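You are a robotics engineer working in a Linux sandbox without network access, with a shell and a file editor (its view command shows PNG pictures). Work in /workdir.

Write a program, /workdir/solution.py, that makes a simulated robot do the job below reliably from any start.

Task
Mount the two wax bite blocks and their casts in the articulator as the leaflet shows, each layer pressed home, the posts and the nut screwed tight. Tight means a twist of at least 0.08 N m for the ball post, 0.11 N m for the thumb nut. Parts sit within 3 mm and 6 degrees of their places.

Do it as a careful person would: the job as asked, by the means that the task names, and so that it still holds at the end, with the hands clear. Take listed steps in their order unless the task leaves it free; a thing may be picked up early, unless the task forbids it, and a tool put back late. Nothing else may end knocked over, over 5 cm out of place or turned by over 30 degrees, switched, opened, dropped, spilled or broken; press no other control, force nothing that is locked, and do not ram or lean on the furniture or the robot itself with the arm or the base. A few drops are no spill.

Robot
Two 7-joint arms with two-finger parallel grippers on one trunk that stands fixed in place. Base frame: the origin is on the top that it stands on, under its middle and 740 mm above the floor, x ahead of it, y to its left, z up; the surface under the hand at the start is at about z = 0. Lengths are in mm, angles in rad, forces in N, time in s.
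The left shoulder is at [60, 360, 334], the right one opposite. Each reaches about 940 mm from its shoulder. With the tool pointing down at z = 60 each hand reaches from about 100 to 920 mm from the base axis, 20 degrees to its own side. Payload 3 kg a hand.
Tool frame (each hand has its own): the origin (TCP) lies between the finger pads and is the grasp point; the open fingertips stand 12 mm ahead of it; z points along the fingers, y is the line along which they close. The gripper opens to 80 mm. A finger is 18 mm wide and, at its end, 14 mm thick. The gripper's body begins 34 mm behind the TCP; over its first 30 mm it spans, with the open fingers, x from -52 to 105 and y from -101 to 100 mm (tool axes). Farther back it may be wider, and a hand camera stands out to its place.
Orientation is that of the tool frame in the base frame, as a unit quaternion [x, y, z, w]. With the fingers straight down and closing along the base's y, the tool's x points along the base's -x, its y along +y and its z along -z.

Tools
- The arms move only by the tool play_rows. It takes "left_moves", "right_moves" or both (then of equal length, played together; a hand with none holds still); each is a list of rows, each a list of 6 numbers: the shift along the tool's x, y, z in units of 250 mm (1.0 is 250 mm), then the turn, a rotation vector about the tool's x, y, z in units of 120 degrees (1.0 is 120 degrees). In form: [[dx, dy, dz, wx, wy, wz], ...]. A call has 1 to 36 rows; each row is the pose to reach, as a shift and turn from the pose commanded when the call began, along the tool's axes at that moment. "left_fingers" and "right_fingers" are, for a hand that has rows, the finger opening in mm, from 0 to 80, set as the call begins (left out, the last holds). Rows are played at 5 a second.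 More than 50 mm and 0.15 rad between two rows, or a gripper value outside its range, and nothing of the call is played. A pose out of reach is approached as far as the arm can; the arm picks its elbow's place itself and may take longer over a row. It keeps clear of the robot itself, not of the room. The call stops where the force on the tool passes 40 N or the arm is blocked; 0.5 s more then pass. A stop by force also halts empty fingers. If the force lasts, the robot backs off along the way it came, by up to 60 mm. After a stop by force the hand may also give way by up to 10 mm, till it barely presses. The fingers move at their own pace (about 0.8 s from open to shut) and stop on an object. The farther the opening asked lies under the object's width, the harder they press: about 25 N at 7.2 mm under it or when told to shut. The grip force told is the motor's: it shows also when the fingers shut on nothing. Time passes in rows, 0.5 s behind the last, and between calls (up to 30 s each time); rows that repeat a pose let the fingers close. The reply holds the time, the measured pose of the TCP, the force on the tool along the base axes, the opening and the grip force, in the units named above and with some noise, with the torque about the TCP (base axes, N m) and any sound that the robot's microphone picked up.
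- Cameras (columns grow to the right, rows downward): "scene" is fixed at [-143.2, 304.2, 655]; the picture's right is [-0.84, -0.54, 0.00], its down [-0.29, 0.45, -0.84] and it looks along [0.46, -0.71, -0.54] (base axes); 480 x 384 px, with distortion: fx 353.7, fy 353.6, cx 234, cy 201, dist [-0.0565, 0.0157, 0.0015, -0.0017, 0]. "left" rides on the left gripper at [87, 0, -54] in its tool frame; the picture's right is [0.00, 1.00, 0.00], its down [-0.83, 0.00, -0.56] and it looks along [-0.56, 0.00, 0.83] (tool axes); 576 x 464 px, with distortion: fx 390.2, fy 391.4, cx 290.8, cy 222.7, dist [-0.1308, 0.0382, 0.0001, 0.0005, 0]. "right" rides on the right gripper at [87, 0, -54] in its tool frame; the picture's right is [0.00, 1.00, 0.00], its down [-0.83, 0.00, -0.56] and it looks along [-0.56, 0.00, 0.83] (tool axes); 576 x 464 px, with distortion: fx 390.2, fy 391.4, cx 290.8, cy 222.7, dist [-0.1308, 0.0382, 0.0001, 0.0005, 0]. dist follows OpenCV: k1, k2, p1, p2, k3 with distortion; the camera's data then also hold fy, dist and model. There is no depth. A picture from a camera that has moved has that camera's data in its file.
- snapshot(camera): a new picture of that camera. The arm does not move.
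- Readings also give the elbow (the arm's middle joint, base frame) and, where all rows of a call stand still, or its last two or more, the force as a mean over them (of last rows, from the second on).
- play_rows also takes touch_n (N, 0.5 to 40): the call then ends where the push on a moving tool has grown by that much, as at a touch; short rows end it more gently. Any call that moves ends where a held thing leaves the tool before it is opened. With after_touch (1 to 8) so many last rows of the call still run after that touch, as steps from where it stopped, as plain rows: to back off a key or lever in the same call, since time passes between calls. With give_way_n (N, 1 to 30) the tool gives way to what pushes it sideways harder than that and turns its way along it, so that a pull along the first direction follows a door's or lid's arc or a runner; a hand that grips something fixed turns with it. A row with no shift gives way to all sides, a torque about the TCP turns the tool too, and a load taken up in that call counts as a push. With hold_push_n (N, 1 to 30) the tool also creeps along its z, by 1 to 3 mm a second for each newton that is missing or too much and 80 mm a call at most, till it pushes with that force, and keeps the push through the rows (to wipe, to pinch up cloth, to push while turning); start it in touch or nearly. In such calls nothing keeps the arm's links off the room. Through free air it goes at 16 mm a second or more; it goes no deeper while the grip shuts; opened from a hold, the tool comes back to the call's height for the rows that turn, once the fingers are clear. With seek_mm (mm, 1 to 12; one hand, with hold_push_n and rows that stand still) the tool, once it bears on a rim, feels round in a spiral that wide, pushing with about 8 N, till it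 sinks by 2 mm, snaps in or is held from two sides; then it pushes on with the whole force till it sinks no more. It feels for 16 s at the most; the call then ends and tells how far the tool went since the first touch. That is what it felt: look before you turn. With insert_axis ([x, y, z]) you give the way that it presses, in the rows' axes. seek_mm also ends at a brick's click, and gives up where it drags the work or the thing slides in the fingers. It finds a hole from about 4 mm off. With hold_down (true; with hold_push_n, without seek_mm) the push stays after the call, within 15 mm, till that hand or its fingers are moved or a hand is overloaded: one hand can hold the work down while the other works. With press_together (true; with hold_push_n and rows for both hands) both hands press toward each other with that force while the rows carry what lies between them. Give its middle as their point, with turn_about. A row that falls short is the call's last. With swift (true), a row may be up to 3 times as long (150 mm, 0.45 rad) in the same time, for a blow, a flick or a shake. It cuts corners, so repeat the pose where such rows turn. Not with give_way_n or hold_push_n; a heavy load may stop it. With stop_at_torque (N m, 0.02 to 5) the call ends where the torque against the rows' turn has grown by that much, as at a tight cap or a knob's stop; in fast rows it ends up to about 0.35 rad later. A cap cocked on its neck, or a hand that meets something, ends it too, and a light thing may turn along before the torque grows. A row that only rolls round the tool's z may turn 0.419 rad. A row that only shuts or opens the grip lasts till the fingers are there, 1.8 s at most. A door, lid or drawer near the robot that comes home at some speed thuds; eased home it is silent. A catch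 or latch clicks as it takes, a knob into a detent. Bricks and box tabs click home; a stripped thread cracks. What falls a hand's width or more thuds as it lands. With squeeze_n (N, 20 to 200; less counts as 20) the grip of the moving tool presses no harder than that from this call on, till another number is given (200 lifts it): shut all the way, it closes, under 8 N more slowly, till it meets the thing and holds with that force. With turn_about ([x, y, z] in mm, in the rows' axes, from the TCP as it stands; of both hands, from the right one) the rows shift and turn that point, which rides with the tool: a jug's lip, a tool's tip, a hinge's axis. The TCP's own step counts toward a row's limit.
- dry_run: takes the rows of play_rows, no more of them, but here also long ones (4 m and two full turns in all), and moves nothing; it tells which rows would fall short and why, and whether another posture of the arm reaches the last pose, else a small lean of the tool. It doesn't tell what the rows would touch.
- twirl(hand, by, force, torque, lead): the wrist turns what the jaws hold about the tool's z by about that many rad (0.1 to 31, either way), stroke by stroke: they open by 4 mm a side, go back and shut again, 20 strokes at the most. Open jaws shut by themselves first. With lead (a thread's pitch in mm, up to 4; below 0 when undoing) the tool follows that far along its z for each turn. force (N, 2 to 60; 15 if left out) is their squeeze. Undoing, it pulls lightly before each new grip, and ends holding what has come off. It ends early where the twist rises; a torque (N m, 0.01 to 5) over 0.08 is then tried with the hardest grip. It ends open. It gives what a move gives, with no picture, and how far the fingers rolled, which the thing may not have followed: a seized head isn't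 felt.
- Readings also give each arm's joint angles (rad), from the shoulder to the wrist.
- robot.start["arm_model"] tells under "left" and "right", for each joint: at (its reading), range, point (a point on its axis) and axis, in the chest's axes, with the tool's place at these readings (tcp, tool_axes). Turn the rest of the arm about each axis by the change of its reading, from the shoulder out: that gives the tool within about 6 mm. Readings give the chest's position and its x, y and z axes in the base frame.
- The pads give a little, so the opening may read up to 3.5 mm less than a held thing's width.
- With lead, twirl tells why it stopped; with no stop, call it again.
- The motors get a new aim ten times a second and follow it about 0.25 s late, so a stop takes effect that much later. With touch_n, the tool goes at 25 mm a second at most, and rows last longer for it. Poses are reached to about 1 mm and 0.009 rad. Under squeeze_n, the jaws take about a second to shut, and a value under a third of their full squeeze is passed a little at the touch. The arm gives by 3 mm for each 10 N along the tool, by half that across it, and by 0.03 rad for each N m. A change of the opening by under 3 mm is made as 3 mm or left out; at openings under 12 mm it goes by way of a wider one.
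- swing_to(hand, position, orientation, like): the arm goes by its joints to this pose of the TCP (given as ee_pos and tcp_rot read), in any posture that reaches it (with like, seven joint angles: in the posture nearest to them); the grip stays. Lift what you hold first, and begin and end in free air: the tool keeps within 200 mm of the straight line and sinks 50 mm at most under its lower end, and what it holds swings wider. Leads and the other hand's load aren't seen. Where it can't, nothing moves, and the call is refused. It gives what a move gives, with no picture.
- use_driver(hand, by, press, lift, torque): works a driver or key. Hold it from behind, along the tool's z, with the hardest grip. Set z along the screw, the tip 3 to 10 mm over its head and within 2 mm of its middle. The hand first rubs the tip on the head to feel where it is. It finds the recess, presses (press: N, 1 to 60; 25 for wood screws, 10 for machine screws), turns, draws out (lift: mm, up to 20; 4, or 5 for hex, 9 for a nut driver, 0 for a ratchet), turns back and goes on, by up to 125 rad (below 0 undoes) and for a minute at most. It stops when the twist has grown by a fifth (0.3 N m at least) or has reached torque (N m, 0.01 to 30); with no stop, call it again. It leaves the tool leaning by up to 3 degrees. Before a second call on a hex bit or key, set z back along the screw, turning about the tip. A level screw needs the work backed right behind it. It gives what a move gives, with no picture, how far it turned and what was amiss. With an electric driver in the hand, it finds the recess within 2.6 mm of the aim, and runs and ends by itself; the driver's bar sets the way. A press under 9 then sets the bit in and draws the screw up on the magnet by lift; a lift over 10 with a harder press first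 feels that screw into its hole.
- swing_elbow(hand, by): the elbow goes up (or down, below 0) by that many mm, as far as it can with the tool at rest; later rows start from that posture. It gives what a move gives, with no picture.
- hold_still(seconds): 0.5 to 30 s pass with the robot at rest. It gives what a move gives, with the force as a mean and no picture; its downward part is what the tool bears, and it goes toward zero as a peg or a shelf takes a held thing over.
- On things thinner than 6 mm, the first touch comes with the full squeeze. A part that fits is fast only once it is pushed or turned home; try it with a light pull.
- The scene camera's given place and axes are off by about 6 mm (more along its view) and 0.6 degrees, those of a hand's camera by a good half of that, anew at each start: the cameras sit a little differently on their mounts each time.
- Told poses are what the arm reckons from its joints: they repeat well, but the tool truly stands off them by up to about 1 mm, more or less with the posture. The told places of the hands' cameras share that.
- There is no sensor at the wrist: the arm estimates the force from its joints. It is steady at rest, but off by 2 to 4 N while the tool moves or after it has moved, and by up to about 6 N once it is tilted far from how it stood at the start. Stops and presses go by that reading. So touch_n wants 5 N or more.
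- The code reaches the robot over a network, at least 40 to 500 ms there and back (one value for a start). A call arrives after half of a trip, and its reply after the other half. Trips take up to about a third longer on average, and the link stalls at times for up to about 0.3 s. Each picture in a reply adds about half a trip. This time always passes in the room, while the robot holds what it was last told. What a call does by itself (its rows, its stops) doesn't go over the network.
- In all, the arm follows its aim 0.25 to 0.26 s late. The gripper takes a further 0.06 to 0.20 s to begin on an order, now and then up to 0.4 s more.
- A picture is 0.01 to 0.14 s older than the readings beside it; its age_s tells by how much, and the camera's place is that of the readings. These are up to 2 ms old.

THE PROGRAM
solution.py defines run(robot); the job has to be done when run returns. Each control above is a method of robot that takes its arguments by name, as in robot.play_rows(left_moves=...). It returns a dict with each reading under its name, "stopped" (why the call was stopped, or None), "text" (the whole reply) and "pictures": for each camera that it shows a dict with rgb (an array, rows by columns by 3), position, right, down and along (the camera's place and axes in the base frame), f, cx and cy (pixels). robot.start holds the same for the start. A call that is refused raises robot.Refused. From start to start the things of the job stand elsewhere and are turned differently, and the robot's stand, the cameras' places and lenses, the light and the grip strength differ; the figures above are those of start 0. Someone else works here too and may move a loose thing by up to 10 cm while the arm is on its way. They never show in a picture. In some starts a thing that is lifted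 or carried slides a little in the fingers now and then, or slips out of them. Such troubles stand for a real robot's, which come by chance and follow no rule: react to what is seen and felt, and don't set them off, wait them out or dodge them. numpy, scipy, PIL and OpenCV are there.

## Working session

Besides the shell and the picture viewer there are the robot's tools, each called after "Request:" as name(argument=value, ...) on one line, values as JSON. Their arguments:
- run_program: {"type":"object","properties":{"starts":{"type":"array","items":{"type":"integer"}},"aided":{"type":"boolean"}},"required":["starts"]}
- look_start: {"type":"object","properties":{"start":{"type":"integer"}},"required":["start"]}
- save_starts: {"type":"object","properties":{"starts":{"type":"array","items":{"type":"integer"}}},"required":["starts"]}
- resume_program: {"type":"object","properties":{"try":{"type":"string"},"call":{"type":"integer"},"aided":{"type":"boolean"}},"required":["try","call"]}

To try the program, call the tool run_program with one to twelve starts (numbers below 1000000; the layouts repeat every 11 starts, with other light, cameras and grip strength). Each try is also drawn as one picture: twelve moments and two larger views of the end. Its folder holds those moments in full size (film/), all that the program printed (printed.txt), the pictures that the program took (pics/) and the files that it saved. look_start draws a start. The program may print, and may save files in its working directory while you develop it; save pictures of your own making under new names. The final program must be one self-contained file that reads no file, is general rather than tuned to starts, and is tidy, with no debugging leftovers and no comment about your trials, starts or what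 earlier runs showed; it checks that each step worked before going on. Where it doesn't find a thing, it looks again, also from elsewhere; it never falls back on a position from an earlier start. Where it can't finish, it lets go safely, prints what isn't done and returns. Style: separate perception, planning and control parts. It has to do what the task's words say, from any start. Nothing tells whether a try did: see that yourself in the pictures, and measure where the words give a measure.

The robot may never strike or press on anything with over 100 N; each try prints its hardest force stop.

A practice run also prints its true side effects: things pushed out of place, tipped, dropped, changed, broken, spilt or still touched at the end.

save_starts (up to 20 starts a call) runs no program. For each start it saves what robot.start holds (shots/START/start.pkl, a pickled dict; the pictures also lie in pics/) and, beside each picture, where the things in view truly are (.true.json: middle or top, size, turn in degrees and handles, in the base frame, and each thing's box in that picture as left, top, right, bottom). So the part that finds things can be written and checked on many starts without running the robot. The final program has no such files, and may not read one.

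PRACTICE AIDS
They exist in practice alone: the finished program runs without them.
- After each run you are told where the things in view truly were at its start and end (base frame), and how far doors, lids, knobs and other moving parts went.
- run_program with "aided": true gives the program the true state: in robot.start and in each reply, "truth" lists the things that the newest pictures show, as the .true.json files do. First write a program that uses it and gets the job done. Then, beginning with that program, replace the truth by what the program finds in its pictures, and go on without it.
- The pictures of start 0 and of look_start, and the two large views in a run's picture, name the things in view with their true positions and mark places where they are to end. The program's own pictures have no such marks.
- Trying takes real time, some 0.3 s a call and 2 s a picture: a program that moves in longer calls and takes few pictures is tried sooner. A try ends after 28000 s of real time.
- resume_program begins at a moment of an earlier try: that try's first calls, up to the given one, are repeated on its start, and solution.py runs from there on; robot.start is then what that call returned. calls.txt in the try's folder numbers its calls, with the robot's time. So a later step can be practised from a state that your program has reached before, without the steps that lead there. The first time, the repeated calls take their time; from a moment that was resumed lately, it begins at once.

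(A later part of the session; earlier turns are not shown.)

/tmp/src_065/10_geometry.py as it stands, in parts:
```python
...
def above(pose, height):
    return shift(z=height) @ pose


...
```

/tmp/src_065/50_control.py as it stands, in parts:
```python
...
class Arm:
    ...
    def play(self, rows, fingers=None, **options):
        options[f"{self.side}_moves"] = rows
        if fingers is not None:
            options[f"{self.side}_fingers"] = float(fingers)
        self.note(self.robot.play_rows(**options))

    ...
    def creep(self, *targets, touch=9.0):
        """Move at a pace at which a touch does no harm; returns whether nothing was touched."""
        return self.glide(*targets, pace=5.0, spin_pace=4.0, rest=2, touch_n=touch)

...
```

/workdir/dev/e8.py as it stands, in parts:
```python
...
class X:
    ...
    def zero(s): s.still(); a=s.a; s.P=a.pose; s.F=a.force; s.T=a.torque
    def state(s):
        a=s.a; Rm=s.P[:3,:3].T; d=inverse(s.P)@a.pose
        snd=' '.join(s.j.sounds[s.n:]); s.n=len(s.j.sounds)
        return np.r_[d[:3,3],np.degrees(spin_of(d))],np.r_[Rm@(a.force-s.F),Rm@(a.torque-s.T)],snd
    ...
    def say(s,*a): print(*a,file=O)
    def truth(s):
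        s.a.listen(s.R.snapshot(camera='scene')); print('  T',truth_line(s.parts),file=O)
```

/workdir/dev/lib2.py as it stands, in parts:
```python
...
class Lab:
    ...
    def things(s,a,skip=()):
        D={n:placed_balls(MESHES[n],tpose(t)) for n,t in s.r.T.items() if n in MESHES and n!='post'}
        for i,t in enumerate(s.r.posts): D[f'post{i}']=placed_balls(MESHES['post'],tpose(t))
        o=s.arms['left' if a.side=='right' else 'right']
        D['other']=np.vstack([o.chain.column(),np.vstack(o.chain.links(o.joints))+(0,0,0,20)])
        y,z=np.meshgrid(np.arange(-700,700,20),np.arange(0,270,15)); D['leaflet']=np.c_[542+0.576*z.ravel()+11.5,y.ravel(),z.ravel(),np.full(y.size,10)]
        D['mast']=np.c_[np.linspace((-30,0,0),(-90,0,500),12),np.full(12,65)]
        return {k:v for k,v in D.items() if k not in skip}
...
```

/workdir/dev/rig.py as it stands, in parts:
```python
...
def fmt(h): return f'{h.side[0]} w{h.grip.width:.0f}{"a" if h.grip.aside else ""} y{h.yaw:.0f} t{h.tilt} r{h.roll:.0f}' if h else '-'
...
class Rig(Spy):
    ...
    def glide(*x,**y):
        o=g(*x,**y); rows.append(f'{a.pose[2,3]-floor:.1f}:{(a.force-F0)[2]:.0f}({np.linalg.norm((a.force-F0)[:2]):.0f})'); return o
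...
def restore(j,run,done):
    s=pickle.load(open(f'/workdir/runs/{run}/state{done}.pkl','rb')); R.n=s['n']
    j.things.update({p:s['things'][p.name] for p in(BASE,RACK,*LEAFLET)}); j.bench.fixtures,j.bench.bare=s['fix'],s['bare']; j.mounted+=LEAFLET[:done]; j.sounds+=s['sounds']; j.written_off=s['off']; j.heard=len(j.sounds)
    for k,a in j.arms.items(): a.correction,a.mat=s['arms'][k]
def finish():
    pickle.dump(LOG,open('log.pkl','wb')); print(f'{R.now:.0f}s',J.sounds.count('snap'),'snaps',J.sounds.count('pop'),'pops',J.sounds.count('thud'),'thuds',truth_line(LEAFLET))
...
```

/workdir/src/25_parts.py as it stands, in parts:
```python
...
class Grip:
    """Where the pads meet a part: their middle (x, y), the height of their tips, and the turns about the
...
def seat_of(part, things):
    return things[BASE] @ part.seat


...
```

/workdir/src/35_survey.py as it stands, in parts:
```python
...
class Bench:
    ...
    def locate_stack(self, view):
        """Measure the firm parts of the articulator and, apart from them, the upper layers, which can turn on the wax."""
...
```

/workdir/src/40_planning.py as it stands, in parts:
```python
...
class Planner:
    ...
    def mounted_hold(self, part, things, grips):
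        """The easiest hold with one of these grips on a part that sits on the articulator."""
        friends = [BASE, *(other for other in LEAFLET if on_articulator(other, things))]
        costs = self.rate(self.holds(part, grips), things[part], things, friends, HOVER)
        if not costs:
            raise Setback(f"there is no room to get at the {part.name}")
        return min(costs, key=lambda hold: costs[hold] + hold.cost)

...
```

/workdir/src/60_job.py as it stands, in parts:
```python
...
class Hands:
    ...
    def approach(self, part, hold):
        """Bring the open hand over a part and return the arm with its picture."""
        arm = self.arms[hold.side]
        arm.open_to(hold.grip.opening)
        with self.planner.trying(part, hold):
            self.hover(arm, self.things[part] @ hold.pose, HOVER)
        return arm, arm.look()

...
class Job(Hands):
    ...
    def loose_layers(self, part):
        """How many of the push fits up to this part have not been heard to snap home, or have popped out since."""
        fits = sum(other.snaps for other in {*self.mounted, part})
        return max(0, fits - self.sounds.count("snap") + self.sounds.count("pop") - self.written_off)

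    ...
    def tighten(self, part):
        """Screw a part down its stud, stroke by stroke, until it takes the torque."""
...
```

```bash
cd /workdir; cat src/20_models.py | head -102; cut -c1-330 runs/069_start57/x.txt | head -40
```

```text
# ----------------------------------------------------------------------------------------------
# The kit. In a part's frame x runs across, y to the rear and z up from where the part rests.
# ----------------------------------------------------------------------------------------------

KEYS = ((18, 13), (-18, 13), (0, -16))
STUDS = ((50, 64), (-50, 64))
PEG = (0, -68)
PLATE_OUTLINE = mirrored([(0, -29), (15.3, -27.9), (24.1, -24.9), (30.1, -19.9), (33.7, -12.8), (34.9, 0),
                          (33.7, 12.8), (30.1, 19.9), (24.1, 24.9), (15.3, 27.9), (0, 29)])
CAST_OUTLINE = mirrored([(0, -30.4), (19, -24.9), (33, 2), (33, 20), (25, 28.5)])
CAST_ARCH = [(0, -22), (8.5, -18.4), (15, -9.6), (19.6, 1), (22, 11), (23.5, 23.5)]
WAX_ARCH = [(0, -15.2), (7.6, -12), (14.3, -4.6), (18.7, 5.3), (21.6, 15.5), (23.5, 27.4)]


def keys(z, places=KEYS):
    return [lathe([(3.5, z), (3.2, z + 2.5), (2, z + 5)], x, y, 10) for x, y in places]


def spot(radius, z, x=0, y=0):
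    return lathe([(radius, z), (radius, z + 0.05)], x, y, 12)


def heel(side):
    angles = np.arange(8) * np.pi / 4
    return [np.c_[side * (x + half_width * np.cos(angles)), np.full(8, y), z + half_height * np.sin(angles)]
            for x, half_width, y, z, half_height in ((23.1, 13.2, 21, 15.1, 7.6), (23.8, 9.9, 29, 14.6, 4.9),
                                                     (24.2, 5.5, 33.6, 11.6, 5.5))]


MESHES = {
    "base": Mesh(
        slab(rounded(mirrored([(22, -90), (40, -20), (40, 35), (66, 46), (66, 80)]), 4), 3.5, 13, (0, 60)),
        spot(6.8, 13), *keys(13), lathe([(3.9, 13), (3.6, 16), (2.2, 19)], *PEG, 10),
        *[lathe([(3, 13), (3, 21.5), (2, 22.5)], x, y, 10) for x, y in STUDS]),
    "white plate": Mesh(prism(PLATE_OUTLINE, [(1, 0), (1, 6.5), (0.93, 13.5), (0.99, 19), (0.985, 20)]), *keys(20)),
    "horseshoe cast": Mesh(
        prism(CAST_OUTLINE, [(1, 0), (1, 6.8)]), heel(1), heel(-1),
        sweep(CAST_ARCH, [(8.2, 6.6), (12.8, 14.9), (12.1, 17.6), (-7.9, 19.8), (-12.2, 15), (-8.1, 6.7)]),
        sweep(CAST_ARCH, [(6.4, 19.4), (4.8, 24.9), (3, 26.4), (-3.8, 26.4), (-4.3, 25.3), (-7.7, 19.6)], 0.9, 17)),
    "horseshoe block": Mesh(
        sweep(WAX_ARCH, [(9.3, 0.9), (8.3, 5.8), (-7.9, 6.5), (-9.6, 1.2)]),
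        sweep(WAX_ARCH, [(8.2, 5.8), (5.7, 13), (5.9, 17), (4.4, 20.2), (-5, 20.2), (-6.4, 17), (-6, 12), (-8, 5.8)], 0.93)),
    "palate block": Mesh(
        sweep(WAX_ARCH, [(9.3, 20.1), (7, 15.5), (-6.1, 11.8), (-9.5, 19.7)]),
        sweep(WAX_ARCH, [(6.7, 15.5), (4.9, 3.2), (4.2, 0.8), (-4.6, 0.8), (-6.4, 3.5), (-6.6, 13.1)], 0.94),
        [np.c_[np.array([15.1, 6.3, -6.3, -15.1]) * scale, np.full(4, y), [19.2, 20, 20, 19.2]]
         for scale, y in ((0.3, -8), (1, 26))]),
    "keyed cast": Mesh(
        prism(CAST_OUTLINE, [(1, 8.8), (1, 21.3)]), *keys(21.3),
        sweep([(0, -20), (7, -17.5), (13, -11), (17.5, -2), (20.5, 9), (22, 21)],
              [(6.5, 8.8), (4.5, 2), (0, 0), (-4.5, 2), (-6.5, 8.8)], 1, 11)),
    "blue plate": Mesh(
        prism(PLATE_OUTLINE, [(0.99, 0), (1, 1.5), (1, 6.5), (0.91, 10), (0.99, 14.8)]),
        prism(PLATE_OUTLINE, [(1, 14.8), (1, 20.2)]), *keys(20.2, [(0, 18)]),
        lathe([(3, 20.2), (3, 36), (2, 37)], sides=10)),
    "post": Mesh(lathe([(9, 0), (9, 66), (9.4, 66.5), (9.4, 93), (3, 101), (3, 107), (4.3, 108.5), (5, 111),
                        (4.3, 113.5), (2.5, 115.3), (0.5, 116)])),
    "incisal table": Mesh(lathe([(14.7, 0), (14.5, 9.5), (16, 9.6), (16, 13)], sides=28)),
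    "top arm": Mesh(
        slab(rounded(mirrored([(12, -81), (16, -30), (16, 40), (62, 52), (62, 76)]), 3), 9.2, 17, (0, 60)),
        *[spot(3.4, 17, 0, y) for y in (0, 18, PEG[1])], lathe([(8.8, 0), (8.8, 9.2)], *PEG, 12),
        *[lathe([(10.2, 0), (10.2, 9.2)], x, y, 12) for x, y in STUDS]),
    "thumb nut": Mesh(lathe([(8, 0), (8, 4), (13.1, 4.1), (13.1, 14.8)], sides=24), spot(3.2, 14.8)),
    "incisal pin": Mesh(lathe([(0.8, 0), (2.9, 5), (2.9, 113), (7, 113.1), (7, 127)], sides=14)),
    "rack": Mesh(block((-22, 22), (-78, 78), (0, 34))),
}


# ----------------------------------------------------------------------------------------------
# The hand, in the tool frame
# ----------------------------------------------------------------------------------------------

DOWN = turn("y", 180)
PAD_CENTRE = 3.0
PALM_BOXES = np.array([
    ((-19, -100, -60), (19, 100, -35)), ((-25, -102, -112), (25, 102, -60)), ((-31, -45, -112), (31, 45, -60)),
    ((-52, -19, -84), (0, 19, -45)), ((-47, -30, -190), (47, 30, -110)), ((-33, -47, -190), (33, 47, -110)),
    ((-38, -93, -162), (38, 0, -112)), ((-6, 0, -127), (6, 104, -110))], float)
CAMERA_BOXES = np.array([
    ((0, -8, -100), (55, 8, -78)), ((55, -8, -90), (80, 8, -66)),
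    ((76, -18, -84), (105, 18, -47)), ((100, -18, -76), (114, 18, -58))], float)
HAND_BOXES = np.vstack([PALM_BOXES, CAMERA_BOXES])
FINGER_PAD = ((8.7, 0.1, 9.6, -5.6), (8.5, 0.2, 9.6, 9.7), (5.8, 0.2, 10.2, 11.9))
FINGER_BACK = ((8.8, 9.6, 14.4, -5.8), (8.7, 9.5, 14.3, 8.5), (7.3, 9.8, 14.5, 10.8))
FINGER_SHANK = ((10, 23, 33, -34), (9.2, 8.2, 15.5, -5.9))


def finger_mesh(opening, pieces=(FINGER_PAD, FINGER_BACK, FINGER_SHANK)):
    return Mesh(*[[[(x, side * (opening / 2 + y), z) for x, y in ((w, inner), (w, outer), (-w, outer), (-w, inner))]
                   for w, inner, outer, z in piece] for piece in pieces for side in (1, -1)])


def finger_boxes(opening):
    one = np.array([((-9, 0, -6), (9, 14.5, 12)), ((-10, 8, -20), (10, 24, -6)), ((-10, 16, -34), (10, 33, -20))])
    one = one + (0, opening / 2, 0)
    return np.vstack([one, np.sort(one * (1, -1, 1), axis=1)])


def gripper_boxes(opening):
    return np.vstack([HAND_BOXES, finger_boxes(opening)])
STROKES 7 []
  seen [-0.2 -0.1  0.4 -0.2  0. ]
  grasp: p 0.1 0.0 0.3 -0.1 -0.0 0.0 F -0.5 0.2 -0.5 T 0.05 0.01 0.14 w69.1 pop 
  T horc 0,-0,-0 y1 | horb -1,-0,-1 y1 | palb -1,-0,-0 y0 | keyc -1,0,-0 y0 | blup -1,0,-1 y0
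   D -4.4:4 0.3:-5
  T horc 0,-0,-0 y1 | horb -1,-0,15 y1 | palb -1,-0,16 y0 | keyc -1,0,16 y0 | blup -1,0,15 y0
   C -16.1:3 -4.6:4 -3.5:5 -2.5:6 -1.5:5 -1.1:3 0.2:2 0.3:-2
  T horc 0,-0,-0 y1 | horb -1,-0,5 y2 t1 | palb -1,-0,6 y1 t1 | keyc -1,0,6 y1 t1 | blup -1,0,5 y1 t1
   A -4.9:7 -5.6/-1.0°:6 -3.2:5 -2.0:5 -1.3:3 -1.0:2 0.4:2 0.4:-1
   B 0.3:4 0.2/-2.3°:5 0.1/-3.8°:3 -0.2/-5.4°:4 -0.2/-4.1°:4 -0.2/-2.3°:4 -0.3/-1.0°:4 -0.6/0.5°:3 -0.7/-1.0°:3
   E -0.2:1 -0.1:-3 -0.1:-5 0.4:-7 0.4:-9 0.4:-11 0.4:-14 0.4:-16 0.4:-18 0.4:-18 0.4:-14 0.4:-11 0.4:-10 0.4:-7 0.3:-5 0.4:-3 0.3:-1
   end 0.2:2
  T horc 0,-0,-0 y1 | horb 0,-0,-1 y2 | palb -1,-0,-0 y1 | keyc -1,1,-0 y1 | blup -1,1,-1 y1
  off: p -0.4 0.4 -49.9 -0.0 0.0 -1.0 F 0.8 -0.2 0.9 T -0.16 -0.05 -0.04 w80.0  
  T horc 0,-0,-0 y1 | horb 0,-0,-1 y2 | palb 0,-0,-0 y1 | keyc -1,0,-0 y1 | blup -1,0,-1 y1
STROKES 3 []
  seen [-0.6 -1.3 -0.3 -3.7  0. ]
  grasp: p -0.1 -0.1 -0.1 0.0 -0.0 0.6 F -0.0 -0.9 0.5 T -0.05 -0.03 -0.05 w69.1  
  T horc 0,-0,-0 y1 | horb -2,-1,-1 y-3 | palb -2,-1,-0 y-4 | keyc -2,0,-0 y-4 | blup -2,0,-1 y-4
  T horc 0,-0,-0 y1 | horb -1,-1,3 y2 | palb -2,-1,4 y1 | keyc -2,-1,4 y1 | blup -2,-1,3 y1
   A -4.3:4 -4.6/-4.2°:6 -2.4:5 -2.0:4 -1.4:3 -0.2:4 -0.2:1 -0.2:-1
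   B -0.3:3 -0.3/-5.8°:5 -0.3/-7.2°:4 -0.6/-8.3°:4 -0.4/-7.2°:6 -0.4/-6.2°:4 -0.4/-4.4°:2 -0.4/-3.0°:2 -0.4/-4.1°:1
  T horc -1,0,-0 y1 | horb -2,-1,15 y2 | palb -3,-1,16 y1 | keyc -3,-1,16 y1 | blup -3,-1,15 y1
   C -16.0:5 -4.8:4 -3.8:4 -2.9:3 -2.0:3 -1.8:2 -0.5:0 -0.5:-2
   D -4.8:7 -0.2:0
   E -0.2:-2 -0.2:-4 -0.2:-7 -0.2:-9 -0.1:-14 -0.1:-15 -0.3:-18 -0.3:-15 -0.3:-13 -0.3:-11 -0.3:-9 -0.4:-4 -0.4:-3 -0.4:-1 -0.4:2
   end -0.4:4
  T horc -1,0,-0 y1 | horb -1,-1,-1 y1 | palb -2,-1,-0 y1 | keyc -2,0,-0 y1 | blup -2,-1,-1 y1
  off: p 0.1 0.7 -50.2 -0.0 0.0 -4.2 F 1.4 -0.9 1.3 T -0.04 0.00 -0.09 w80.0  
  T horc -1,0,-0 y1 | horb -1,-1,-1 y1 | palb -2,-1,-0 y1 | keyc -2,0,-0 y1 | blup -2,-1,-1 y1
STROKES 3 []
  seen [-0.2  0.5 -0.1 -4.5  0. ]
  grasp: p -0.1 -0.1 -0.1 -0.1 0.0 -0.1 F -0.3 -0.5 0.1 T -0.06 0.01 -0.03 w69.1  
  T horc -1,0,-0 y1 | horb -1,-0,-1 y-4 | palb -2,-0,-0 y-4 | keyc -1,1,-0 y-4 | blup -1,1,-1 y-4
   E 0.0:-2 0.0:-4 0.0:-7 0.0:-11 0.0:-12 0.0:-15 0.0:-16 0.0:-18 0.1:-21 0.1:-19 0.1:-16 0.0:-14 0.0:-12 0.0:-10 0.0:-8 0.0:-6 0.0:-1
  T horc -1,0,-0 y1 | horb -1,-0,3 y1 t1 | palb -1,-0,4 y1 t1 | keyc -1,0,4 y1 t1 | blup -1,0,3 y1 t1
   A -4.0:5 -4.5/-5.2°:6 -2.5:6 -1.7:6 -0.1:5 -0.1:3 -0.0:1 -0.0:-1
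   B -0.1:2 -0.1/-6.8°:1 -0.1/-8.5°:1 -0.1/-9.5°:1 -0.1/-8.5°:-0 -0.0/-7.0°:0 -0.0/-5.7°:1 -0.0/-4.0°:1 -0.0/-5.3°:2
  T horc -1,0,-0 y1 | horb -1,-0,15 y2 | palb -1,-0,15 y1 | keyc -2,1,16 y1 | blup -2,1,15 y1
   C -16.0:5 -4.0:4 -2.7:4 -1.6:3 -1.3:1 -1.2:1 -0.1:1 -0.1:-2
```

```bash
cd /workdir; cat > dev/e10.py <<'E'
from e8 import *
class Z(X):
    """066_start57@589: nut tight, stack straight, one joint loose"""
    def __init__(s,robot):
        super().__init__(robot,'left',LEAFLET[1:6]); j=s.j; restore(j,'043_start57',10); j.written_off=0
        j.sounds[:]=['snap']*7+['pop']; s.n=len(j.sounds); j.things[NUT]=seat_of(NUT,j.things); s.out=[]
    def loose(s): return s.j.loose_layers(NUT)
    def over(s,grip,part=NUT):
        j,a=s.j,s.a; hold=j.planner.mounted_hold(part,j.things,[grip]); s.say('hold',fmt(hold)); _,v=j.approach(part,hold); j.bench.locate_stack(v)
        a.creep(above(seat_of(part,j.things)@hold.pose,20),above(seat_of(part,j.things)@hold.pose,3)); s.zero(); s.cmd=np.zeros(4)
    def to(s,x=None,y=None,z=None,rz=None,n=1,rest=2):
        p=np.array([c if v is None else v for v,c in zip((x,y,z,rz),s.cmd)],float); d=p-s.cmd
        rows=[[*(d[:3]*(i+1)/n/250),0,0,d[3]*(i+1)/n/120] for i in range(n)]; s.a.play([list(map(float,r)) for r in rows+rows[-1:]*rest]); s.cmd=p
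        q,F,snd=s.state(); s.F_=F; s.out.append(f'{q[2]:.1f}:{-F[2]:.0f}({F[0]:.0f},{F[1]:.0f})'+(f' {snd.upper()}' if snd else '')+(' STOP' if s.a.stopped else '')); return snd
    def flush(s,tag): s.say('  ',tag,' '.join(s.out)); s.out=[]
    def load(s,limit,step=1.2,stop=True):
        for k in range(20):
            snd=s.to(z=s.cmd[2]+step)
            if -s.F_[2]>=limit or s.a.stopped or (stop and snd and not s.loose()): break
        s.flush('load')
    def unload(s,step=1.2):
        while s.cmd[2]>0.01: s.to(z=max(0,s.cmd[2]-step))
        s.flush('unload')
E
cat > solution.py <<'E'
import sys; sys.path.insert(0,'/workdir/dev')
from e10 import *
def run(robot):
    x=Z(robot)
    x.over(Grip((0,0,14.8),ALL_ROUND,0,0)); x.truth()
    for trial in range(5):
        x.load(33); x.truth(); x.unload(); x.truth(); x.say('loose',x.loose())
        if not x.loose():
            x.load(12,stop=False)
            for d in (.5,1,1.5,2,2.5,3,3.5,4):
                if x.to(**{'xy'[trial%2]:d}): break
            x.to(x=0,y=0,n=2); x.flush('side'); x.unload(); x.say('loose',x.loose())
    finish()
E
```

```text
(no output)
```

Request:
resume_program(try="066_start57", call=589, aided=true)

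```text
start 57: the program crashed; ended at 1561 s after 8 calls; force stops 0; side effects: ar up plate is still touched; picture: runs/070_start57/film.png
truly, at the start (base frame, mm): articulator base middle [259.0, -172.0, 12.0], turned -89.0 degrees; articulator top arm middle [475.0, -162.0, 9.0], turned 0.0 degrees; incisal pin middle [359.0, -383.0, 69.0], turned -85.0 degrees; white-topped mounting plate middle [151.0, -41.0, 13.0], turned -83.0 degrees; horseshoe master cast middle [329.0, -13.0, 14.0], turned -83.0 degrees; horseshoe bite block middle [450.0, -10.0, 10.0], turned -72.0 degrees; palate bite block middle [179.0, -301.0, 10.0], turned -105.0 degrees; keyed master cast middle [315.0, -300.0, 13.0], turned -74.0 degrees; blue-topped mounting plate middle [469.0, -296.0, 19.0], turned -90.0 degrees; ball post middle [252.0, -393.0, 64.0], turned 95.0 degrees; ball post middle [307.0, -387.0, 64.0], turned 95.0 degrees; incisal table middle [250.0, 11.0, 7.0], turned 70.0 degrees; thumb nut middle [364.0, 63.0, 8.0], turned 88.0 degrees; orange towel middle [251.0, -583.0, 18.0], its own corners [[272.0, -569.0, 3.0], [321.0, -685.0, 12.0], [185.0, -613.0, 6.0], [235.0, -440.0, 3.0]], 34% lying open; bite leaflet middle [648.0, -182.0, 133.0], turned -89.0 degrees; post holder middle [307.0, -387.0, 17.0], turned -85.0 degrees
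truly, at the end (base frame, mm): articulator base middle [258.0, -170.0, 12.0], turned -89.0 degrees; articulator top arm middle [262.0, -168.0, 210.0], turned -71.0 degrees; incisal pin middle [358.0, -383.0, 69.0], turned -85.0 degrees; white-topped mounting plate middle [263.0, -170.0, 26.0], turned -89.0 degrees; horseshoe master cast middle [262.0, -170.0, 47.0], turned -88.0 degrees; horseshoe bite block middle [258.0, -170.0, 145.0], turned -70.0 degrees; palate bite block middle [258.0, -169.0, 166.0], turned -70.0 degrees; keyed master cast middle [263.0, -168.0, 182.0], turned -70.0 degrees; blue-topped mounting plate middle [264.0, -167.0, 209.0], turned -70.0 degrees; ball post middle [329.0, -218.0, 71.0], turned -2.0 degrees; ball post middle [326.0, -118.0, 71.0], turned -14.0 degrees; incisal table middle [195.0, -171.0, 21.0], turned 1.0 degrees; thumb nut middle [263.0, -168.0, 226.0], turned 156.0 degrees; post holder middle [307.0, -387.0, 17.0], turned -85.0 degrees; blue stone cast middle [244.0, 130.0, 11.0], turned -95.0 degrees; waxed lower denture middle [340.0, 130.0, 11.0], turned -84.0 degrees
Traceback (most recent call last):
  File "solution.py", line 5, in run
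    x.over(Grip((0,0,14.8),ALL_ROUND,0,0)); x.truth()
    ~~~~~~^^^^^^^^^^^^^^^^^^^^^^^^^^^^^^^^
  File "/workdir/dev/e10.py", line 9, in over
    j,a=s.j,s.a; hold=j.planner.mounted_hold(part,j.things,[grip]); s.say('hold',fmt(hold)); _,v=j.approach(part,hold); j.bench.locate_stack(v)
                                                                                                                        ~~~~~~~~~~~~~~~~~~~~^^^
  File "/workdir/dev/rig.py", line 109, in stack
    o=_stack(b,view); say('stack',show(off_seat(TOP_PLATE,b.things)),'TRUE',truth_line(LEAFLET[2:6]+(TOP_ARM,))); return o
  File "/workdir/src/35_survey.py", line 215, in locate_stack
    self.locate_articulator(view, TOP_PLATE)
    ~~~~~~~~~~~~~~~~~~~~~~~^^^^^^^^^^^^^^^^^
  File "/workdir/src/35_survey.py", line 201, in locate_articulator
    raise Setback("the articulator is not where it was")
core.Setback: the articulator is not where it was
```

```bash
cd /workdir; cat runs/$(ls runs | tail -1)/x.txt | cut -c1-400
```

```text
hold l w0 y110 t0 r0
```

```bash
cd /workdir; ls runs | tail -2; sed -n '605,622p' runs/066_start57/calls.txt | cut -c1-170; cat solution.py | head -5
```

```text
069_start57
070_start57
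605 1571.5 s play_rows
606 1571.8 s snapshot
607 1575.5 s play_rows
608 1577.3 s play_rows
609 1578.9 s swing_to
610 1579.2 s dry_run
611 1579.4 s snapshot
612 1583.4 s play_rows
613 1584.8 s play_rows
614 1598.3 s twirl
615 1599.9 s play_rows
616 1603.0 s play_rows
617 1603.3 s snapshot
618 1606.8 s play_rows
619 1608.1 s swing_to
620 1608.4 s dry_run
621 1608.7 s snapshot
622 1612.5 s play_rows
import sys; sys.path.insert(0,'/workdir/dev')
from e10 import *
def run(robot):
    x=Z(robot)
    x.over(Grip((0,0,14.8),ALL_ROUND,0,0)); x.truth()
```

Request:
resume_program(try="066_start57", call=617, aided=true)

```text
start 57: the program ran to its end; ended at 1870 s after 194 calls; force stops 1, the hardest at 40 N; side effects: none; picture: runs/071_start57/film.png
truly, at the start (base frame, mm): articulator base middle [259.0, -172.0, 12.0], turned -89.0 degrees; articulator top arm middle [475.0, -162.0, 9.0], turned 0.0 degrees; incisal pin middle [359.0, -383.0, 69.0], turned -85.0 degrees; white-topped mounting plate middle [151.0, -41.0, 13.0], turned -83.0 degrees; horseshoe master cast middle [329.0, -13.0, 14.0], turned -83.0 degrees; horseshoe bite block middle [450.0, -10.0, 10.0], turned -72.0 degrees; palate bite block middle [179.0, -301.0, 10.0], turned -105.0 degrees; keyed master cast middle [315.0, -300.0, 13.0], turned -74.0 degrees; blue-topped mounting plate middle [469.0, -296.0, 19.0], turned -90.0 degrees; ball post middle [252.0, -393.0, 64.0], turned 95.0 degrees; ball post middle [307.0, -387.0, 64.0], turned 95.0 degrees; incisal table middle [250.0, 11.0, 7.0], turned 70.0 degrees; thumb nut middle [364.0, 63.0, 8.0], turned 88.0 degrees; orange towel middle [251.0, -583.0, 18.0], its own corners [[272.0, -569.0, 3.0], [321.0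, -685.0, 12.0], [185.0, -613.0, 6.0], [235.0, -440.0, 3.0]], 34% lying open; bite leaflet middle [648.0, -182.0, 133.0], turned -89.0 degrees; post holder middle [307.0, -387.0, 17.0], turned -85.0 degrees
truly, at the end (base frame, mm): articulator base middle [259.0, -170.0, 12.0], turned -89.0 degrees; articulator top arm middle [262.0, -170.0, 128.0], turned -89.0 degrees; incisal pin middle [358.0, -383.0, 69.0], turned -85.0 degrees; white-topped mounting plate middle [264.0, -170.0, 26.0], turned -89.0 degrees; horseshoe master cast middle [262.0, -170.0, 47.0], turned -88.0 degrees; horseshoe bite block middle [257.0, -170.0, 64.0], turned -88.0 degrees; palate bite block middle [257.0, -170.0, 85.0], turned -88.0 degrees; keyed master cast middle [263.0, -170.0, 101.0], turned -89.0 degrees; blue-topped mounting plate middle [264.0, -170.0, 127.0], turned -89.0 degrees; ball post middle [329.0, -219.0, 71.0], turned -2.0 degrees; ball post middle [326.0, -119.0, 71.0], turned -14.0 degrees; incisal table middle [195.0, -172.0, 21.0], turned 1.0 degrees; thumb nut middle [264.0, -170.0, 144.0], turned 103.0 degrees; post holder middle [307.0, -387.0, 17.0], turned -85.0 degrees; blue stone cast middle [244.0, 130.0, 11.0], turned -95.0 degrees; waxed lower denture middle [340.0, 130.0, 11.0], turned -84.0 degrees
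1869s 14 snaps 9 pops 0 thuds whip 0,-0,-0 y0 | horc 0,-1,-0 y1 | horb 0,-1,-0 y1 | palb 0,-1,-0 y1 | keyc 0,-0,1 y0 | blup 0,-0,0 y0 | posp 0,0,-0 | posp 0,-1,-0 | inct 1,-1,1 | topa 0,0,0 y0 | thun 0,-0,0 | incp 215,158,-20 t3
```

```bash
cd /workdir; cat runs/$(ls runs | tail -1)/x.txt | cut -c1-400
```

```text
hold l w0 y110 t0 r0
  T horc 0,-0,-0 y1 | horb 0,-0,-1 y1 | palb 0,-0,-0 y1 | keyc 0,-0,-0 y1 | blup 0,-0,-1 y1
   load 0.9:1(-0,-0) 1.7:2(0,-0) 1.8:6(0,1) 1.8:8(0,2) 1.8:10(0,3) 1.7:10(-0,2) SNAP
  T horc 0,-0,-0 y1 | horb 0,-0,-0 y1 | palb 0,-0,-0 y1 | keyc 0,-0,-0 y1 | blup 0,-0,-1 y1
   unload 1.7:7(0,-1) 1.7:6(1,1) 2.0:5(0,1) 1.9:3(0,0) 0.7:-0(-0,-0) -0.3:-1(-0,-0)
  T horc 0,-0,-0 y1 | horb 0,-0,-0 y1 | palb 0,-0,-0 y1 | keyc 0,-0,-0 y1 | blup 0,-0,-1 y1
loose 0
   load 0.9:-1(-1,0) 1.8:-2(-1,0) 1.8:2(-0,2) 1.9:5(-0,2) 1.9:7(-0,3) 1.9:9(1,3) 2.4:10(0,3) POP 2.4:13(0,2)
   side 2.4:14(-1,3) 2.4:14(-0,2) 2.4:25(-1,7) 2.4:14(-2,1) 2.2:15(-4,2) 2.3:11(-2,1) POP 1.2:15(2,2) SNAP SNAP
   unload 1.2:13(2,3) 1.2:11(2,2) 1.2:9(2,1) 1.2:5(2,-0) 1.2:3(2,-1) 1.0:2(2,-0) 1.1:0(-0,0) 0.2:0(-0,-0)
loose 0
   load 1.1:0(0,-0) 1.2:3(-0,0) 1.2:5(0,1) 1.2:7(0,2) 1.2:9(0,3) 1.2:14(0,5) 1.3:3(-1,-2) POP 1.8:8(-1,2) POP SNAP 1.3:18(-1,3) SNAP
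  T horc 0,-0,-0 y1 | horb 0,-0,-0 y1 | palb 0,-0,-0 y1 | keyc 0,1,1 y0 | blup 0,-0,0 y0
   unload 1.3:15(-0,2) 1.3:13(-1,1) 1.3:11(-0,0) 1.3:9(-0,-0) 1.1:5(-2,-1) 1.1:3(-0,-2) 1.2:3(-1,-1) 1.2:0(-1,-0) -0.1:0(0,-1)
  T horc 0,-0,-0 y1 | horb 0,-0,-0 y1 | palb 0,-0,-0 y1 | keyc 0,1,1 y0 | blup 0,1,0 y0
loose 0
   load 0.9:-0(-0,-0) 1.1:2(0,-0) 1.1:5(1,1) 1.1:7(1,2) 1.1:9(1,3) 1.2:13(2,3)
   side 1.2:13(1,3) 1.2:13(1,1) 1.2:13(1,1) 1.2:13(1,1) 1.2:13(-0,-1) 2.1:12(0,0) POP POP 1.3:4(-1,1) SNAP
   unload 1.3:10(-0,3) SNAP 1.2:8(-1,4) 1.2:4(-1,3) 1.2:2(-1,2) 1.2:-1(-1,1) -0.3:-2(-1,1)
loose 0
   load 1.0:-2(-1,-0) 1.3:-0(-1,-0) 1.3:3(-1,0) 1.3:5(-1,2) 1.3:7(0,1) 1.4:11(0,3) 1.3:14(-1,5) 1.4:15(-0,5) 1.4:17(0,5) 1.4:19(-1,4) 1.5:23(-1,6) 2.1:-0(-0,-1) POP POP STOP
  T horc 0,-1,-0 y1 | horb 0,-1,-0 y1 | palb 0,-1,-0 y1 | keyc 0,-0,1 y0 | blup 0,-0,0 y0
   unload 1.2:-2(0,-1) 0.0:-2(1,-0) -1.1:-1(-0,0) -2.4:-2(-0,1) -3.4:-2(1,2) -4.4:-1(-0,2) -6.6:-1(-1,0) -7.6:-1(-2,1) -8.6:-1(-1,0) -9.5:-1(-2,-0) -10.4:-1(-1,-0) -12.5:-1(-1,-1)
  T horc 0,-1,-0 y1 | horb 0,-1,-0 y1 | palb 0,-1,-0 y1 | keyc 0,-0,1 y0 | blup 0,-0,0 y0
loose 2
   load -11.1:-1(-1,1) -10.0:-1(-1,0) -8.5:-1(0,0) -7.6:-1(0,0) -6.6:-1(-0,0) -5.1:-1(-0,-0) -4.0:-2(0,-1) -2.6:-2(-1,-1) -1.7:-2(-1,-1) -0.4:-2(-1,-1) 0.6:-1(0,-1) 1.1:2(0,-0) 1.1:4(1,0) 1.1:6(1,1) 1.4:8(2,1) 1.4:12(1,3) 1.4:14(2,3) 1.2:15(2,4) 1.2:17(0,3) 1.2:19(0,3)
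  T horc 0,-1,-0 y1 | horb 0,-1,-0 y1 | palb 0,-1,-0 y1 | keyc 0,-0,1 y0 | blup 0,-0,0 y0
   unload 1.2:17(0,3) 1.2:15(0,2) 1.3:13(0,1) 1.3:11(0,0) 1.3:9(0,-0) 1.3:7(-1,-0) 1.2:3(-1,-1) 1.3:1(-1,-2) 1.2:-1(0,-2) -0.3:-1(-0,-1) -1.2:-1(0,-1) -2.5:-1(-0,-1) -3.2:-3(1,-0) -4.7:-2(0,-1) -5.5:-1(-0,-1) -7.6:-0(-2,-1) -8.6:-1(-1,-1) -9.4:-1(-2,0) -10.1:-0(-1,-0) -11.7:-0(-1,0)
  T horc 0,-1,-0 y1 | horb 0,-1,-0 y1 | palb 0,-1,-0 y1 | keyc 0,-0,1 y0 | blup 0,-0,0 y0
loose 2
   load -10.6:1(-1,-0) -9.8:-0(-0,0) -8.8:-0(0,-0) -7.2:0(-0,-1) -6.3:0(-0,-1) -4.9:-1(-1,-1) -3.7:-2(0,-2) -2.8:-2(-0,-2) -1.4:-1(0,-2) -0.3:-1(0,-1) 0.7:-0(0,-1) 1.2:2(0,-1) 1.2:5(0,-1) 1.2:7(0,0) 1.2:9(2,-0) 1.2:13(2,1) 1.2:15(2,2) 1.1:17(2,3) 1.1:18(0,2) 1.1:20(0,2)
  T horc 0,-1,-0 y1 | horb 0,-1,-0 y1 | palb 0,-1,-0 y1 | keyc 0,-0,1 y0 | blup 0,-0,0 y0
   unload 1.1:18(0,2) 1.1:16(0,1) 1.3:14(0,0) 1.3:12(0,-1) 1.3:10(-1,-1) 1.3:6(-0,-2) 1.2:4(-0,-3) 1.2:2(-0,-3) 1.2:0(1,-2) -0.1:-2(1,-2) -1.2:-1(-0,-2) -2.6:-1(-0,-0) -3.7:-2(0,-1) -4.8:-1(-0,-1) -5.9:-1(1,-1) -7.0:-1(1,0) -8.1:-1(2,1) -9.3:-1(0,1) -11.5:-1(-0,-0) -12.2:-2(1,-0)
  T horc 0,-1,-0 y1 | horb 0,-1,-0 y1 | palb 0,-1,-0 y1 | keyc 0,-0,1 y0 | blup 0,-0,0 y0
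loose 2
```

```bash
cd /workdir; grep -n "heard\|stopped" runs/071_start57/trace.txt | cut -c1-260; grep -n "def extra" -A8 dev/lib*.py | head -20; echo; grep -E "heard|=====|TRUE|press over" runs/043_start57/trace.txt | cut -c1-200 | head -48
```

```text
6:[471 1630s]    ! heard: snap
7:[486 1648s]    ! heard: pop
8:[493 1658s]    ! heard: pop
9:[494 1660s]    ! heard: snap, snap
10:[509 1680s]    ! heard: pop
11:[510 1682s]    ! heard: pop, snap
12:[511 1683s]    ! heard: snap
13:[534 1713s]    ! heard: pop, pop
14:[535 1715s]    ! heard: snap
15:[536 1716s]    ! heard: snap
16:[553 1740s]    ! heard: pop, pop | stopped in row 3 (left hand): the force on the tool passed its limit at 40 N (the readings are from after the stop); the commanded pose is now the measured one
dev/lib1.py:6:def extra(o): return ' | '.join(l for l in o['text'].split('\n') if not l.startswith(KNOWN))
dev/lib1.py-7-class A(Arm):
dev/lib1.py-8-    def __init__(s,robot,side):
dev/lib1.py-9-        super().__init__(robot,side); s.T={}; s.take(robot.start); s.log=[]
dev/lib1.py-10-    def take(s,o):
dev/lib1.py-11-        for t in o.get('truth',[]):
dev/lib1.py-12-            n=t['name']
dev/lib1.py-13-            if n=='ball post':
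dev/lib1.py-14-                s.T.setdefault('posts',[]); 
--
dev/lib2.py:12:def extra(t): return ' | '.join(l for l in t.split('\n') if not l.startswith(KNOWN) or 'out of reach' in l)
dev/lib2.py-13-class Spy:
dev/lib2.py-14-    """robot proxy that keeps truth and pictures"""
dev/lib2.py-15-    def __init__(s,r): s.r=r; s.start=dict(pickle.load(open('/workdir/shots/%d/start.pkl'%START,'rb')),**{k:v for k,v in r.start.items() if v is not None}); s.Refused=r.Refused; s.T={}; s.pics=[]; s.take(r.start); s.last=r.start
dev/lib2.py-16-    def take(s,o):
dev/lib2.py-17-        posts=[t for t in o.get('truth',[]) if t['name']=='ball post']
dev/lib2.py-18-        if posts: s.posts=posts
dev/lib2.py-19-        for t in o.get('truth',[]):
dev/lib2.py-20-            if t['name'] in NAMES: s.T[NAMES[t['name']]]=t

[29 45s] ===== white-topped plate
[57 114s]    ! heard: snap
[57 114s]    press over floor 7.8:0(1) 6.3:0(0) 5.0:0(0) 4.9:0(0) 4.7:3(0) 4.6:6(0) 4.4:10(2) 4.4:12(1) 4.3:14(2) 4.3:16(2) 4.2:18(3) 3.0:18(2)
[61 121s] TRUE whip 0,-0,-0 y0 loose 0
[61 121s] ===== horseshoe cast
[85 161s]    ! heard: snap
[85 161s]    press over floor 7.0:0(2) 5.9:1(2) 5.0:2(2) 5.0:4(3) 4.9:6(3) 4.8:8(3) 4.7:10(1) 3.9:12(2) 3.4:14(3)
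[89 168s] TRUE whip 0,-0,-0 y0 | horc 0,-1,-0 y0 loose 0
[89 168s] ===== horseshoe bite block
[109 202s]    ! heard: snap
[109 202s]    press over floor 7.7:-1(1) 6.9:-0(0) 5.8:0(2) 4.8:0(2) 4.1:4(3)
[113 208s] TRUE whip 0,0,0 y0 | horc -0,-0,0 y1 | horb 0,-0,0 y1 loose 0
[113 208s] ===== palate bite block
[136 264s]    press over floor 7.2:0(1) 6.0:0(1) 5.0:0(1) 4.0:2(1) 3.1:2(1) 2.8:4(1) 2.7:7(2)
[158 304s]    ! heard: snap
[158 304s]    press over floor 8.0:-0(1) 6.3:-1(1) 5.2:-1(1) 4.6:-0(0) 3.3:1(2)
[162 310s] TRUE whip 0,0,0 y0 | horc -0,-0,0 y1 | horb 0,-0,0 y1 | palb 0,-0,0 y0 loose 0
[162 310s] ===== keyed cast
[185 351s]    ! heard: snap
[185 351s]    press over floor 8.2:1(0) 7.1:2(1) 5.7:2(1) 4.7:2(1) 4.4:5(2) 3.4:6(3)
[189 357s] TRUE whip 0,0,0 y0 | horc -0,-0,0 y1 | horb 0,-0,0 y1 | palb 0,-0,0 y0 | keyc -0,-0,1 y1 loose 0
[189 357s] ===== blue-topped plate
[217 407s]    press over floor 8.6:0(1) 7.4:0(1) 6.1:1(1) 4.8:1(1) 4.6:4(1) 4.6:6(0) 4.5:8(1) 4.5:11(0) 3.8:13(1) 3.8:16(2) 3.7:18(2) 3.7:21(4)
[237 443s]    ! heard: snap
[237 443s]    press over floor 15.4:0(1) 13.3:-1(1) 12.1:-2(1) 10.8:-2(2) 10.4:1(2) 10.3:4(2) 10.3:6(2) 9.8:10(2) 9.8:12(3) 9.7:13(2) 9.0:16(1)
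[239 446s] TRUE whip 0,0,0 y0 | horc -0,-0,0 y1 | horb -1,-0,-1 y1 | palb -1,-0,0 y0 | keyc -1,0,-0 y0 | blup -1,0,-0 y0 loose 0
[239 446s] ===== first ball post
[267 499s]    press over floor 11.8:0(0) 10.6:-0(1) 9.2:0(1) 8.0:-0(1) 7.2:-1(3) 7.2:0(5) 6.9:2(4) 6.9:4(2) 6.9:7(1)
[308 680s] TRUE whip 0,-0,-0 y0 | horc 0,-1,-0 y0 | horb -1,-1,-1 y0 | palb -1,-1,-0 y-1 | keyc -1,-1,-0 y0 | blup -1,-1,-1 y0 | posp 0,-1,-0 loose 0
[308 680s] ===== second ball post
[328 726s]    press over floor 14.1:3(1) 14.2:5(1) 14.2:6(1)
[342 745s]    press over floor 12.3:-1(1) 11.2:1(0) 9.7:1(1) 8.6:0(2) 7.6:2(2) 7.6:4(3) 7.6:7(4)
[391 950s] TRUE whip 0,-0,-0 y0 | horc 0,-0,-0 y0 | horb -1,-0,-1 y0 | palb -1,-0,-0 y0 | keyc -1,0,-0 y0 | blup -1,0,-1 y0 | posp 0,0,-0 | posp 0,1,-0 loose 0
[391 950s] ===== incisal table
[416 1005s]    ! heard: snap
[416 1005s]    press over floor 7.5:-0(1) 6.2:-1(1) 5.3:-0(2) 4.8:2(4) 4.6:8(2) 4.5:13(1) 3.2:14(1)
[420 1012s] TRUE whip 0,-0,-0 y0 | horc 0,-0,-0 y0 | horb -1,-1,-1 y0 | palb -1,-1,-0 y0 | keyc -1,0,-0 y0 | blup -1,0,-1 y0 | posp 0,0,-0 | posp 0,-0,-0 | inct 1,-0,-0 loose 0
[420 1012s] ===== top arm
[447 1061s]    press over floor 8.2:-0(0) 6.8:-0(1) 5.9:-0(1) 4.5:-0(1) 2.9:-0(1) 2.3:-0(1) 0.8:0(1) -0.1:-1(0)
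[454 1071s]    press over floor 5.5:-1(0) 4.5:-1(0) 3.3:-1(1) 3.1:3(1) 3.0:6(2) 3.0:7(1)
[458 1078s] TRUE whip 0,-0,-0 y0 | horc 0,-0,-0 y0 | horb -1,-1,-1 y0 | palb -1,-1,-0 y0 | keyc -1,0,-0 y0 | blup -1,0,-1 y0 | posp 0,0,-0 | posp 0,-0,-0 | inct -0,-0,-0 | topa -1,-0,-1 y0 loose 0
[458 1078s] ===== thumb nut
[480 1126s]    press over floor 11.3:-1(1) 10.1:-1(2) 10.0:3(1) 10.0:5(1) 10.0:7(1)
[492 1150s]    ! heard: pop | fingers rolled: 1.047 | strokes: 1 | stopped: it has come off its thread and is still held
[506 1171s]    press over floor 2.6:2(1) 2.6:7(2) 2.6:8(1) 2.5:13(2) 2.5:15(3) 2.5:17(1) 2.4:19(1) 1.1:19(1) 0.8:21(1) 0.8:24(1)
[510 1178s]    ! heard: snap
[511 1179s]    ! heard: pop
[525 1208s]    ! heard: snap
```

```bash
cd /workdir; cat runs/*/trace.txt runs/*/printed.txt 2>/dev/null | grep -o "heard: [a-z, ]*" | sort | uniq -c | sort -rn; echo; for r in runs/04[2-4]_* runs/03[89]_* runs/04[01]_*; do [ -f $r/trace.txt ] || continue; echo "$r: $(awk '/===== keyed/{k=1} /===== first/{k=0} k&&/heard/{sub(/.*heard: /,""); printf "[%s] ", $0} k&&/TRUE/{match($0,/horb [^|]*/); a=substr($0,RSTART,RLENGTH); match($0,/keyc [^|l]*/); b=substr($0,RSTART,RLENGTH); printf "%s%s => ", a, b}' $r/trace.txt | cut -c1-200)"; done
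```

```text
    166 heard: snap
     85 heard: pop
     24 heard: pop 
     20 heard: snap 
     12 heard: snap, snap
      8 heard: pop, pop
      7 heard: pop, snap
      6 heard: pop, pop 
      5 heard: snap, pop
      4 heard: snap, snap 
      3 heard: pop, pop, pop
      2 heard: pop, pop, pop, snap
      1 heard: thud, thud 
      1 heard: thud 
      1 heard: thud
      1 heard: snap, snap, snap 
      1 heard: snap, snap, snap
      1 heard: snap, pop, snap, snap 
      1 heard: pop, snap, snap
      1 heard: crack

runs/043_start52: [snap] horb -0,-0,1 y-1 keyc 0,1,2 y-1  => [snap] horb -0,-0,0 y0 keyc 0,-0,1 y0  => 
runs/043_start53: [snap] horb 0,-1,1 y0 keyc -0,-0,2 y0  => [snap] horb 0,-0,0 y-1 keyc -0,-0,1 y0  => 
runs/043_start54: [snap] horb -2,-3,-1 y0 keyc -1,-2,-0 y0  => [snap] horb -1,-2,-1 y0 keyc -1,-2,-0 y0  => 
runs/043_start55: [snap] horb 1,-0,0 y0 keyc 0,-0,1 y0  => [snap] horb 1,-0,0 y0 keyc 0,-0,1 y0  => 
runs/043_start56: [snap] horb 0,-0,-1 y0 keyc 1,1,-0 y0  => [snap] horb 0,-0,-1 y0 keyc 1,1,-0 y0  => 
runs/043_start57: [snap] horb 0,-0,0 y1 keyc -0,-0,1 y1  => [snap] horb -1,-0,-1 y1 keyc -1,0,-0 y0  => 
runs/043_start58: [snap] horb 0,-1,0 y1 keyc -0,-0,1 y0  => [pop] [pop] [snap, snap] [snap] horb 0,-1,-1 y1 keyc 1,-1,-0 y1  => 
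runs/043_start59: [snap] horb 0,-1,-0 y1 keyc -0,-0,1 y0  => [pop, snap] [snap] horb 1,-1,-1 y1 keyc 1,0,-0 y0  => 
runs/044_start56: 
runs/039_start40: 
runs/040_start41: 
runs/040_start42: 
runs/040_start43: 
runs/040_start45: 
runs/040_start47: 
runs/040_start48: 
runs/040_start50: 
runs/040_start51: 
runs/041_start42: 
```

```bash
cd /workdir; cat > solution.py <<'E'
import sys; sys.path.insert(0,'/workdir/dev')
from e10 import *
TIP=Grip((0,0,14.8),ALL_ROUND,0,0)
def knead(x):
    for load,r in ((7,1.0),(7,2.0),(12,1.5),(12,3.0),(17,2.5),(8,3.0)):
        for k in range(12):
            if -x.F_[2]>=load or not x.loose(): break
            x.to(z=x.cmd[2]+1.2)
        while -x.F_[2]>load+3 and x.loose(): x.to(z=x.cmd[2]-1.2)
        for a in np.radians(np.arange(0,361,45)):
            if not x.loose(): break
            x.to(x=r*np.cos(a),y=r*np.sin(a))
        x.flush(f'knead {load} {r}')
        if not x.loose(): break
    x.to(z=-1,n=4); x.to(x=0,y=0); x.flush('up'); x.truth(); x.say('loose',x.loose())
def run(robot):
    x=Z(robot); j,a=x.j,x.a
    for trial in range(7):
        x.say('TRIAL',trial)
        if not x.loose():
            if trial%2:
                a.glide(above(a.pose,50)); j.tighten(NUT); x.say('  twirl',j.sounds[x.n:]); x.n=len(j.sounds)
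            if not x.loose():
                x.over(TIP); x.load(8,stop=False); w=np.radians(100*trial)
                for d in np.arange(1,7):
                    if x.to(x=d*np.cos(w),y=d*np.sin(w)): break
                x.to(z=-1,n=1); x.to(x=0,y=0); x.flush('side')
        x.over(TIP); x.truth(); x.to(z=0); knead(x)
    finish()
E
```

```text
(no output)
```

Request:
resume_program(try="066_start57", call=617, aided=true)

```text
start 57: the program ran to its end; ended at 2209 s after 350 calls; force stops 0; side effects: none; picture: runs/072_start57/film.png
truly, at the start (base frame, mm): articulator base middle [259.0, -172.0, 12.0], turned -89.0 degrees; articulator top arm middle [475.0, -162.0, 9.0], turned 0.0 degrees; incisal pin middle [359.0, -383.0, 69.0], turned -85.0 degrees; white-topped mounting plate middle [151.0, -41.0, 13.0], turned -83.0 degrees; horseshoe master cast middle [329.0, -13.0, 14.0], turned -83.0 degrees; horseshoe bite block middle [450.0, -10.0, 10.0], turned -72.0 degrees; palate bite block middle [179.0, -301.0, 10.0], turned -105.0 degrees; keyed master cast middle [315.0, -300.0, 13.0], turned -74.0 degrees; blue-topped mounting plate middle [469.0, -296.0, 19.0], turned -90.0 degrees; ball post middle [252.0, -393.0, 64.0], turned 95.0 degrees; ball post middle [307.0, -387.0, 64.0], turned 95.0 degrees; incisal table middle [250.0, 11.0, 7.0], turned 70.0 degrees; thumb nut middle [364.0, 63.0, 8.0], turned 88.0 degrees; orange towel middle [251.0, -583.0, 18.0], its own corners [[272.0, -569.0, 3.0], [321.0, -685.0, 12.0], [185.0, -613.0, 6.0], [235.0, -440.0, 3.0]], 34% lying open; bite leaflet middle [648.0, -182.0, 133.0], turned -89.0 degrees; post holder middle [307.0, -387.0, 17.0], turned -85.0 degrees
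truly, at the end (base frame, mm): articulator base middle [259.0, -170.0, 12.0], turned -89.0 degrees; articulator top arm middle [261.0, -170.0, 128.0], turned -88.0 degrees; incisal pin middle [358.0, -383.0, 69.0], turned -85.0 degrees; white-topped mounting plate middle [264.0, -170.0, 26.0], turned -89.0 degrees; horseshoe master cast middle [262.0, -170.0, 47.0], turned -88.0 degrees; horseshoe bite block middle [257.0, -170.0, 64.0], turned -88.0 degrees; palate bite block middle [257.0, -170.0, 85.0], turned -89.0 degrees; keyed master cast middle [263.0, -170.0, 101.0], turned -88.0 degrees; blue-topped mounting plate middle [263.0, -170.0, 127.0], turned -88.0 degrees; ball post middle [329.0, -219.0, 71.0], turned -2.0 degrees; ball post middle [326.0, -119.0, 71.0], turned -14.0 degrees; incisal table middle [195.0, -172.0, 21.0], turned 1.0 degrees; thumb nut middle [264.0, -170.0, 144.0], turned 98.0 degrees; post holder middle [307.0, -387.0, 17.0], turned -85.0 degrees; blue stone cast middle [244.0, 130.0, 11.0], turned -95.0 degrees; waxed lower denture middle [340.0, 130.0, 11.0], turned -84.0 degrees
2208s 14 snaps 7 pops 0 thuds whip 0,-0,-0 y0 | horc 0,-1,-0 y1 | horb 0,-1,-0 y1 | palb -0,-1,-0 y0 | keyc 0,-0,1 y1 | blup 0,-1,0 y1 | posp 0,0,-0 | posp 0,-1,-0 | inct 1,-1,1 | topa -0,-1,0 y1 | thun 0,-0,0 | incp 215,158,-20 t3
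```

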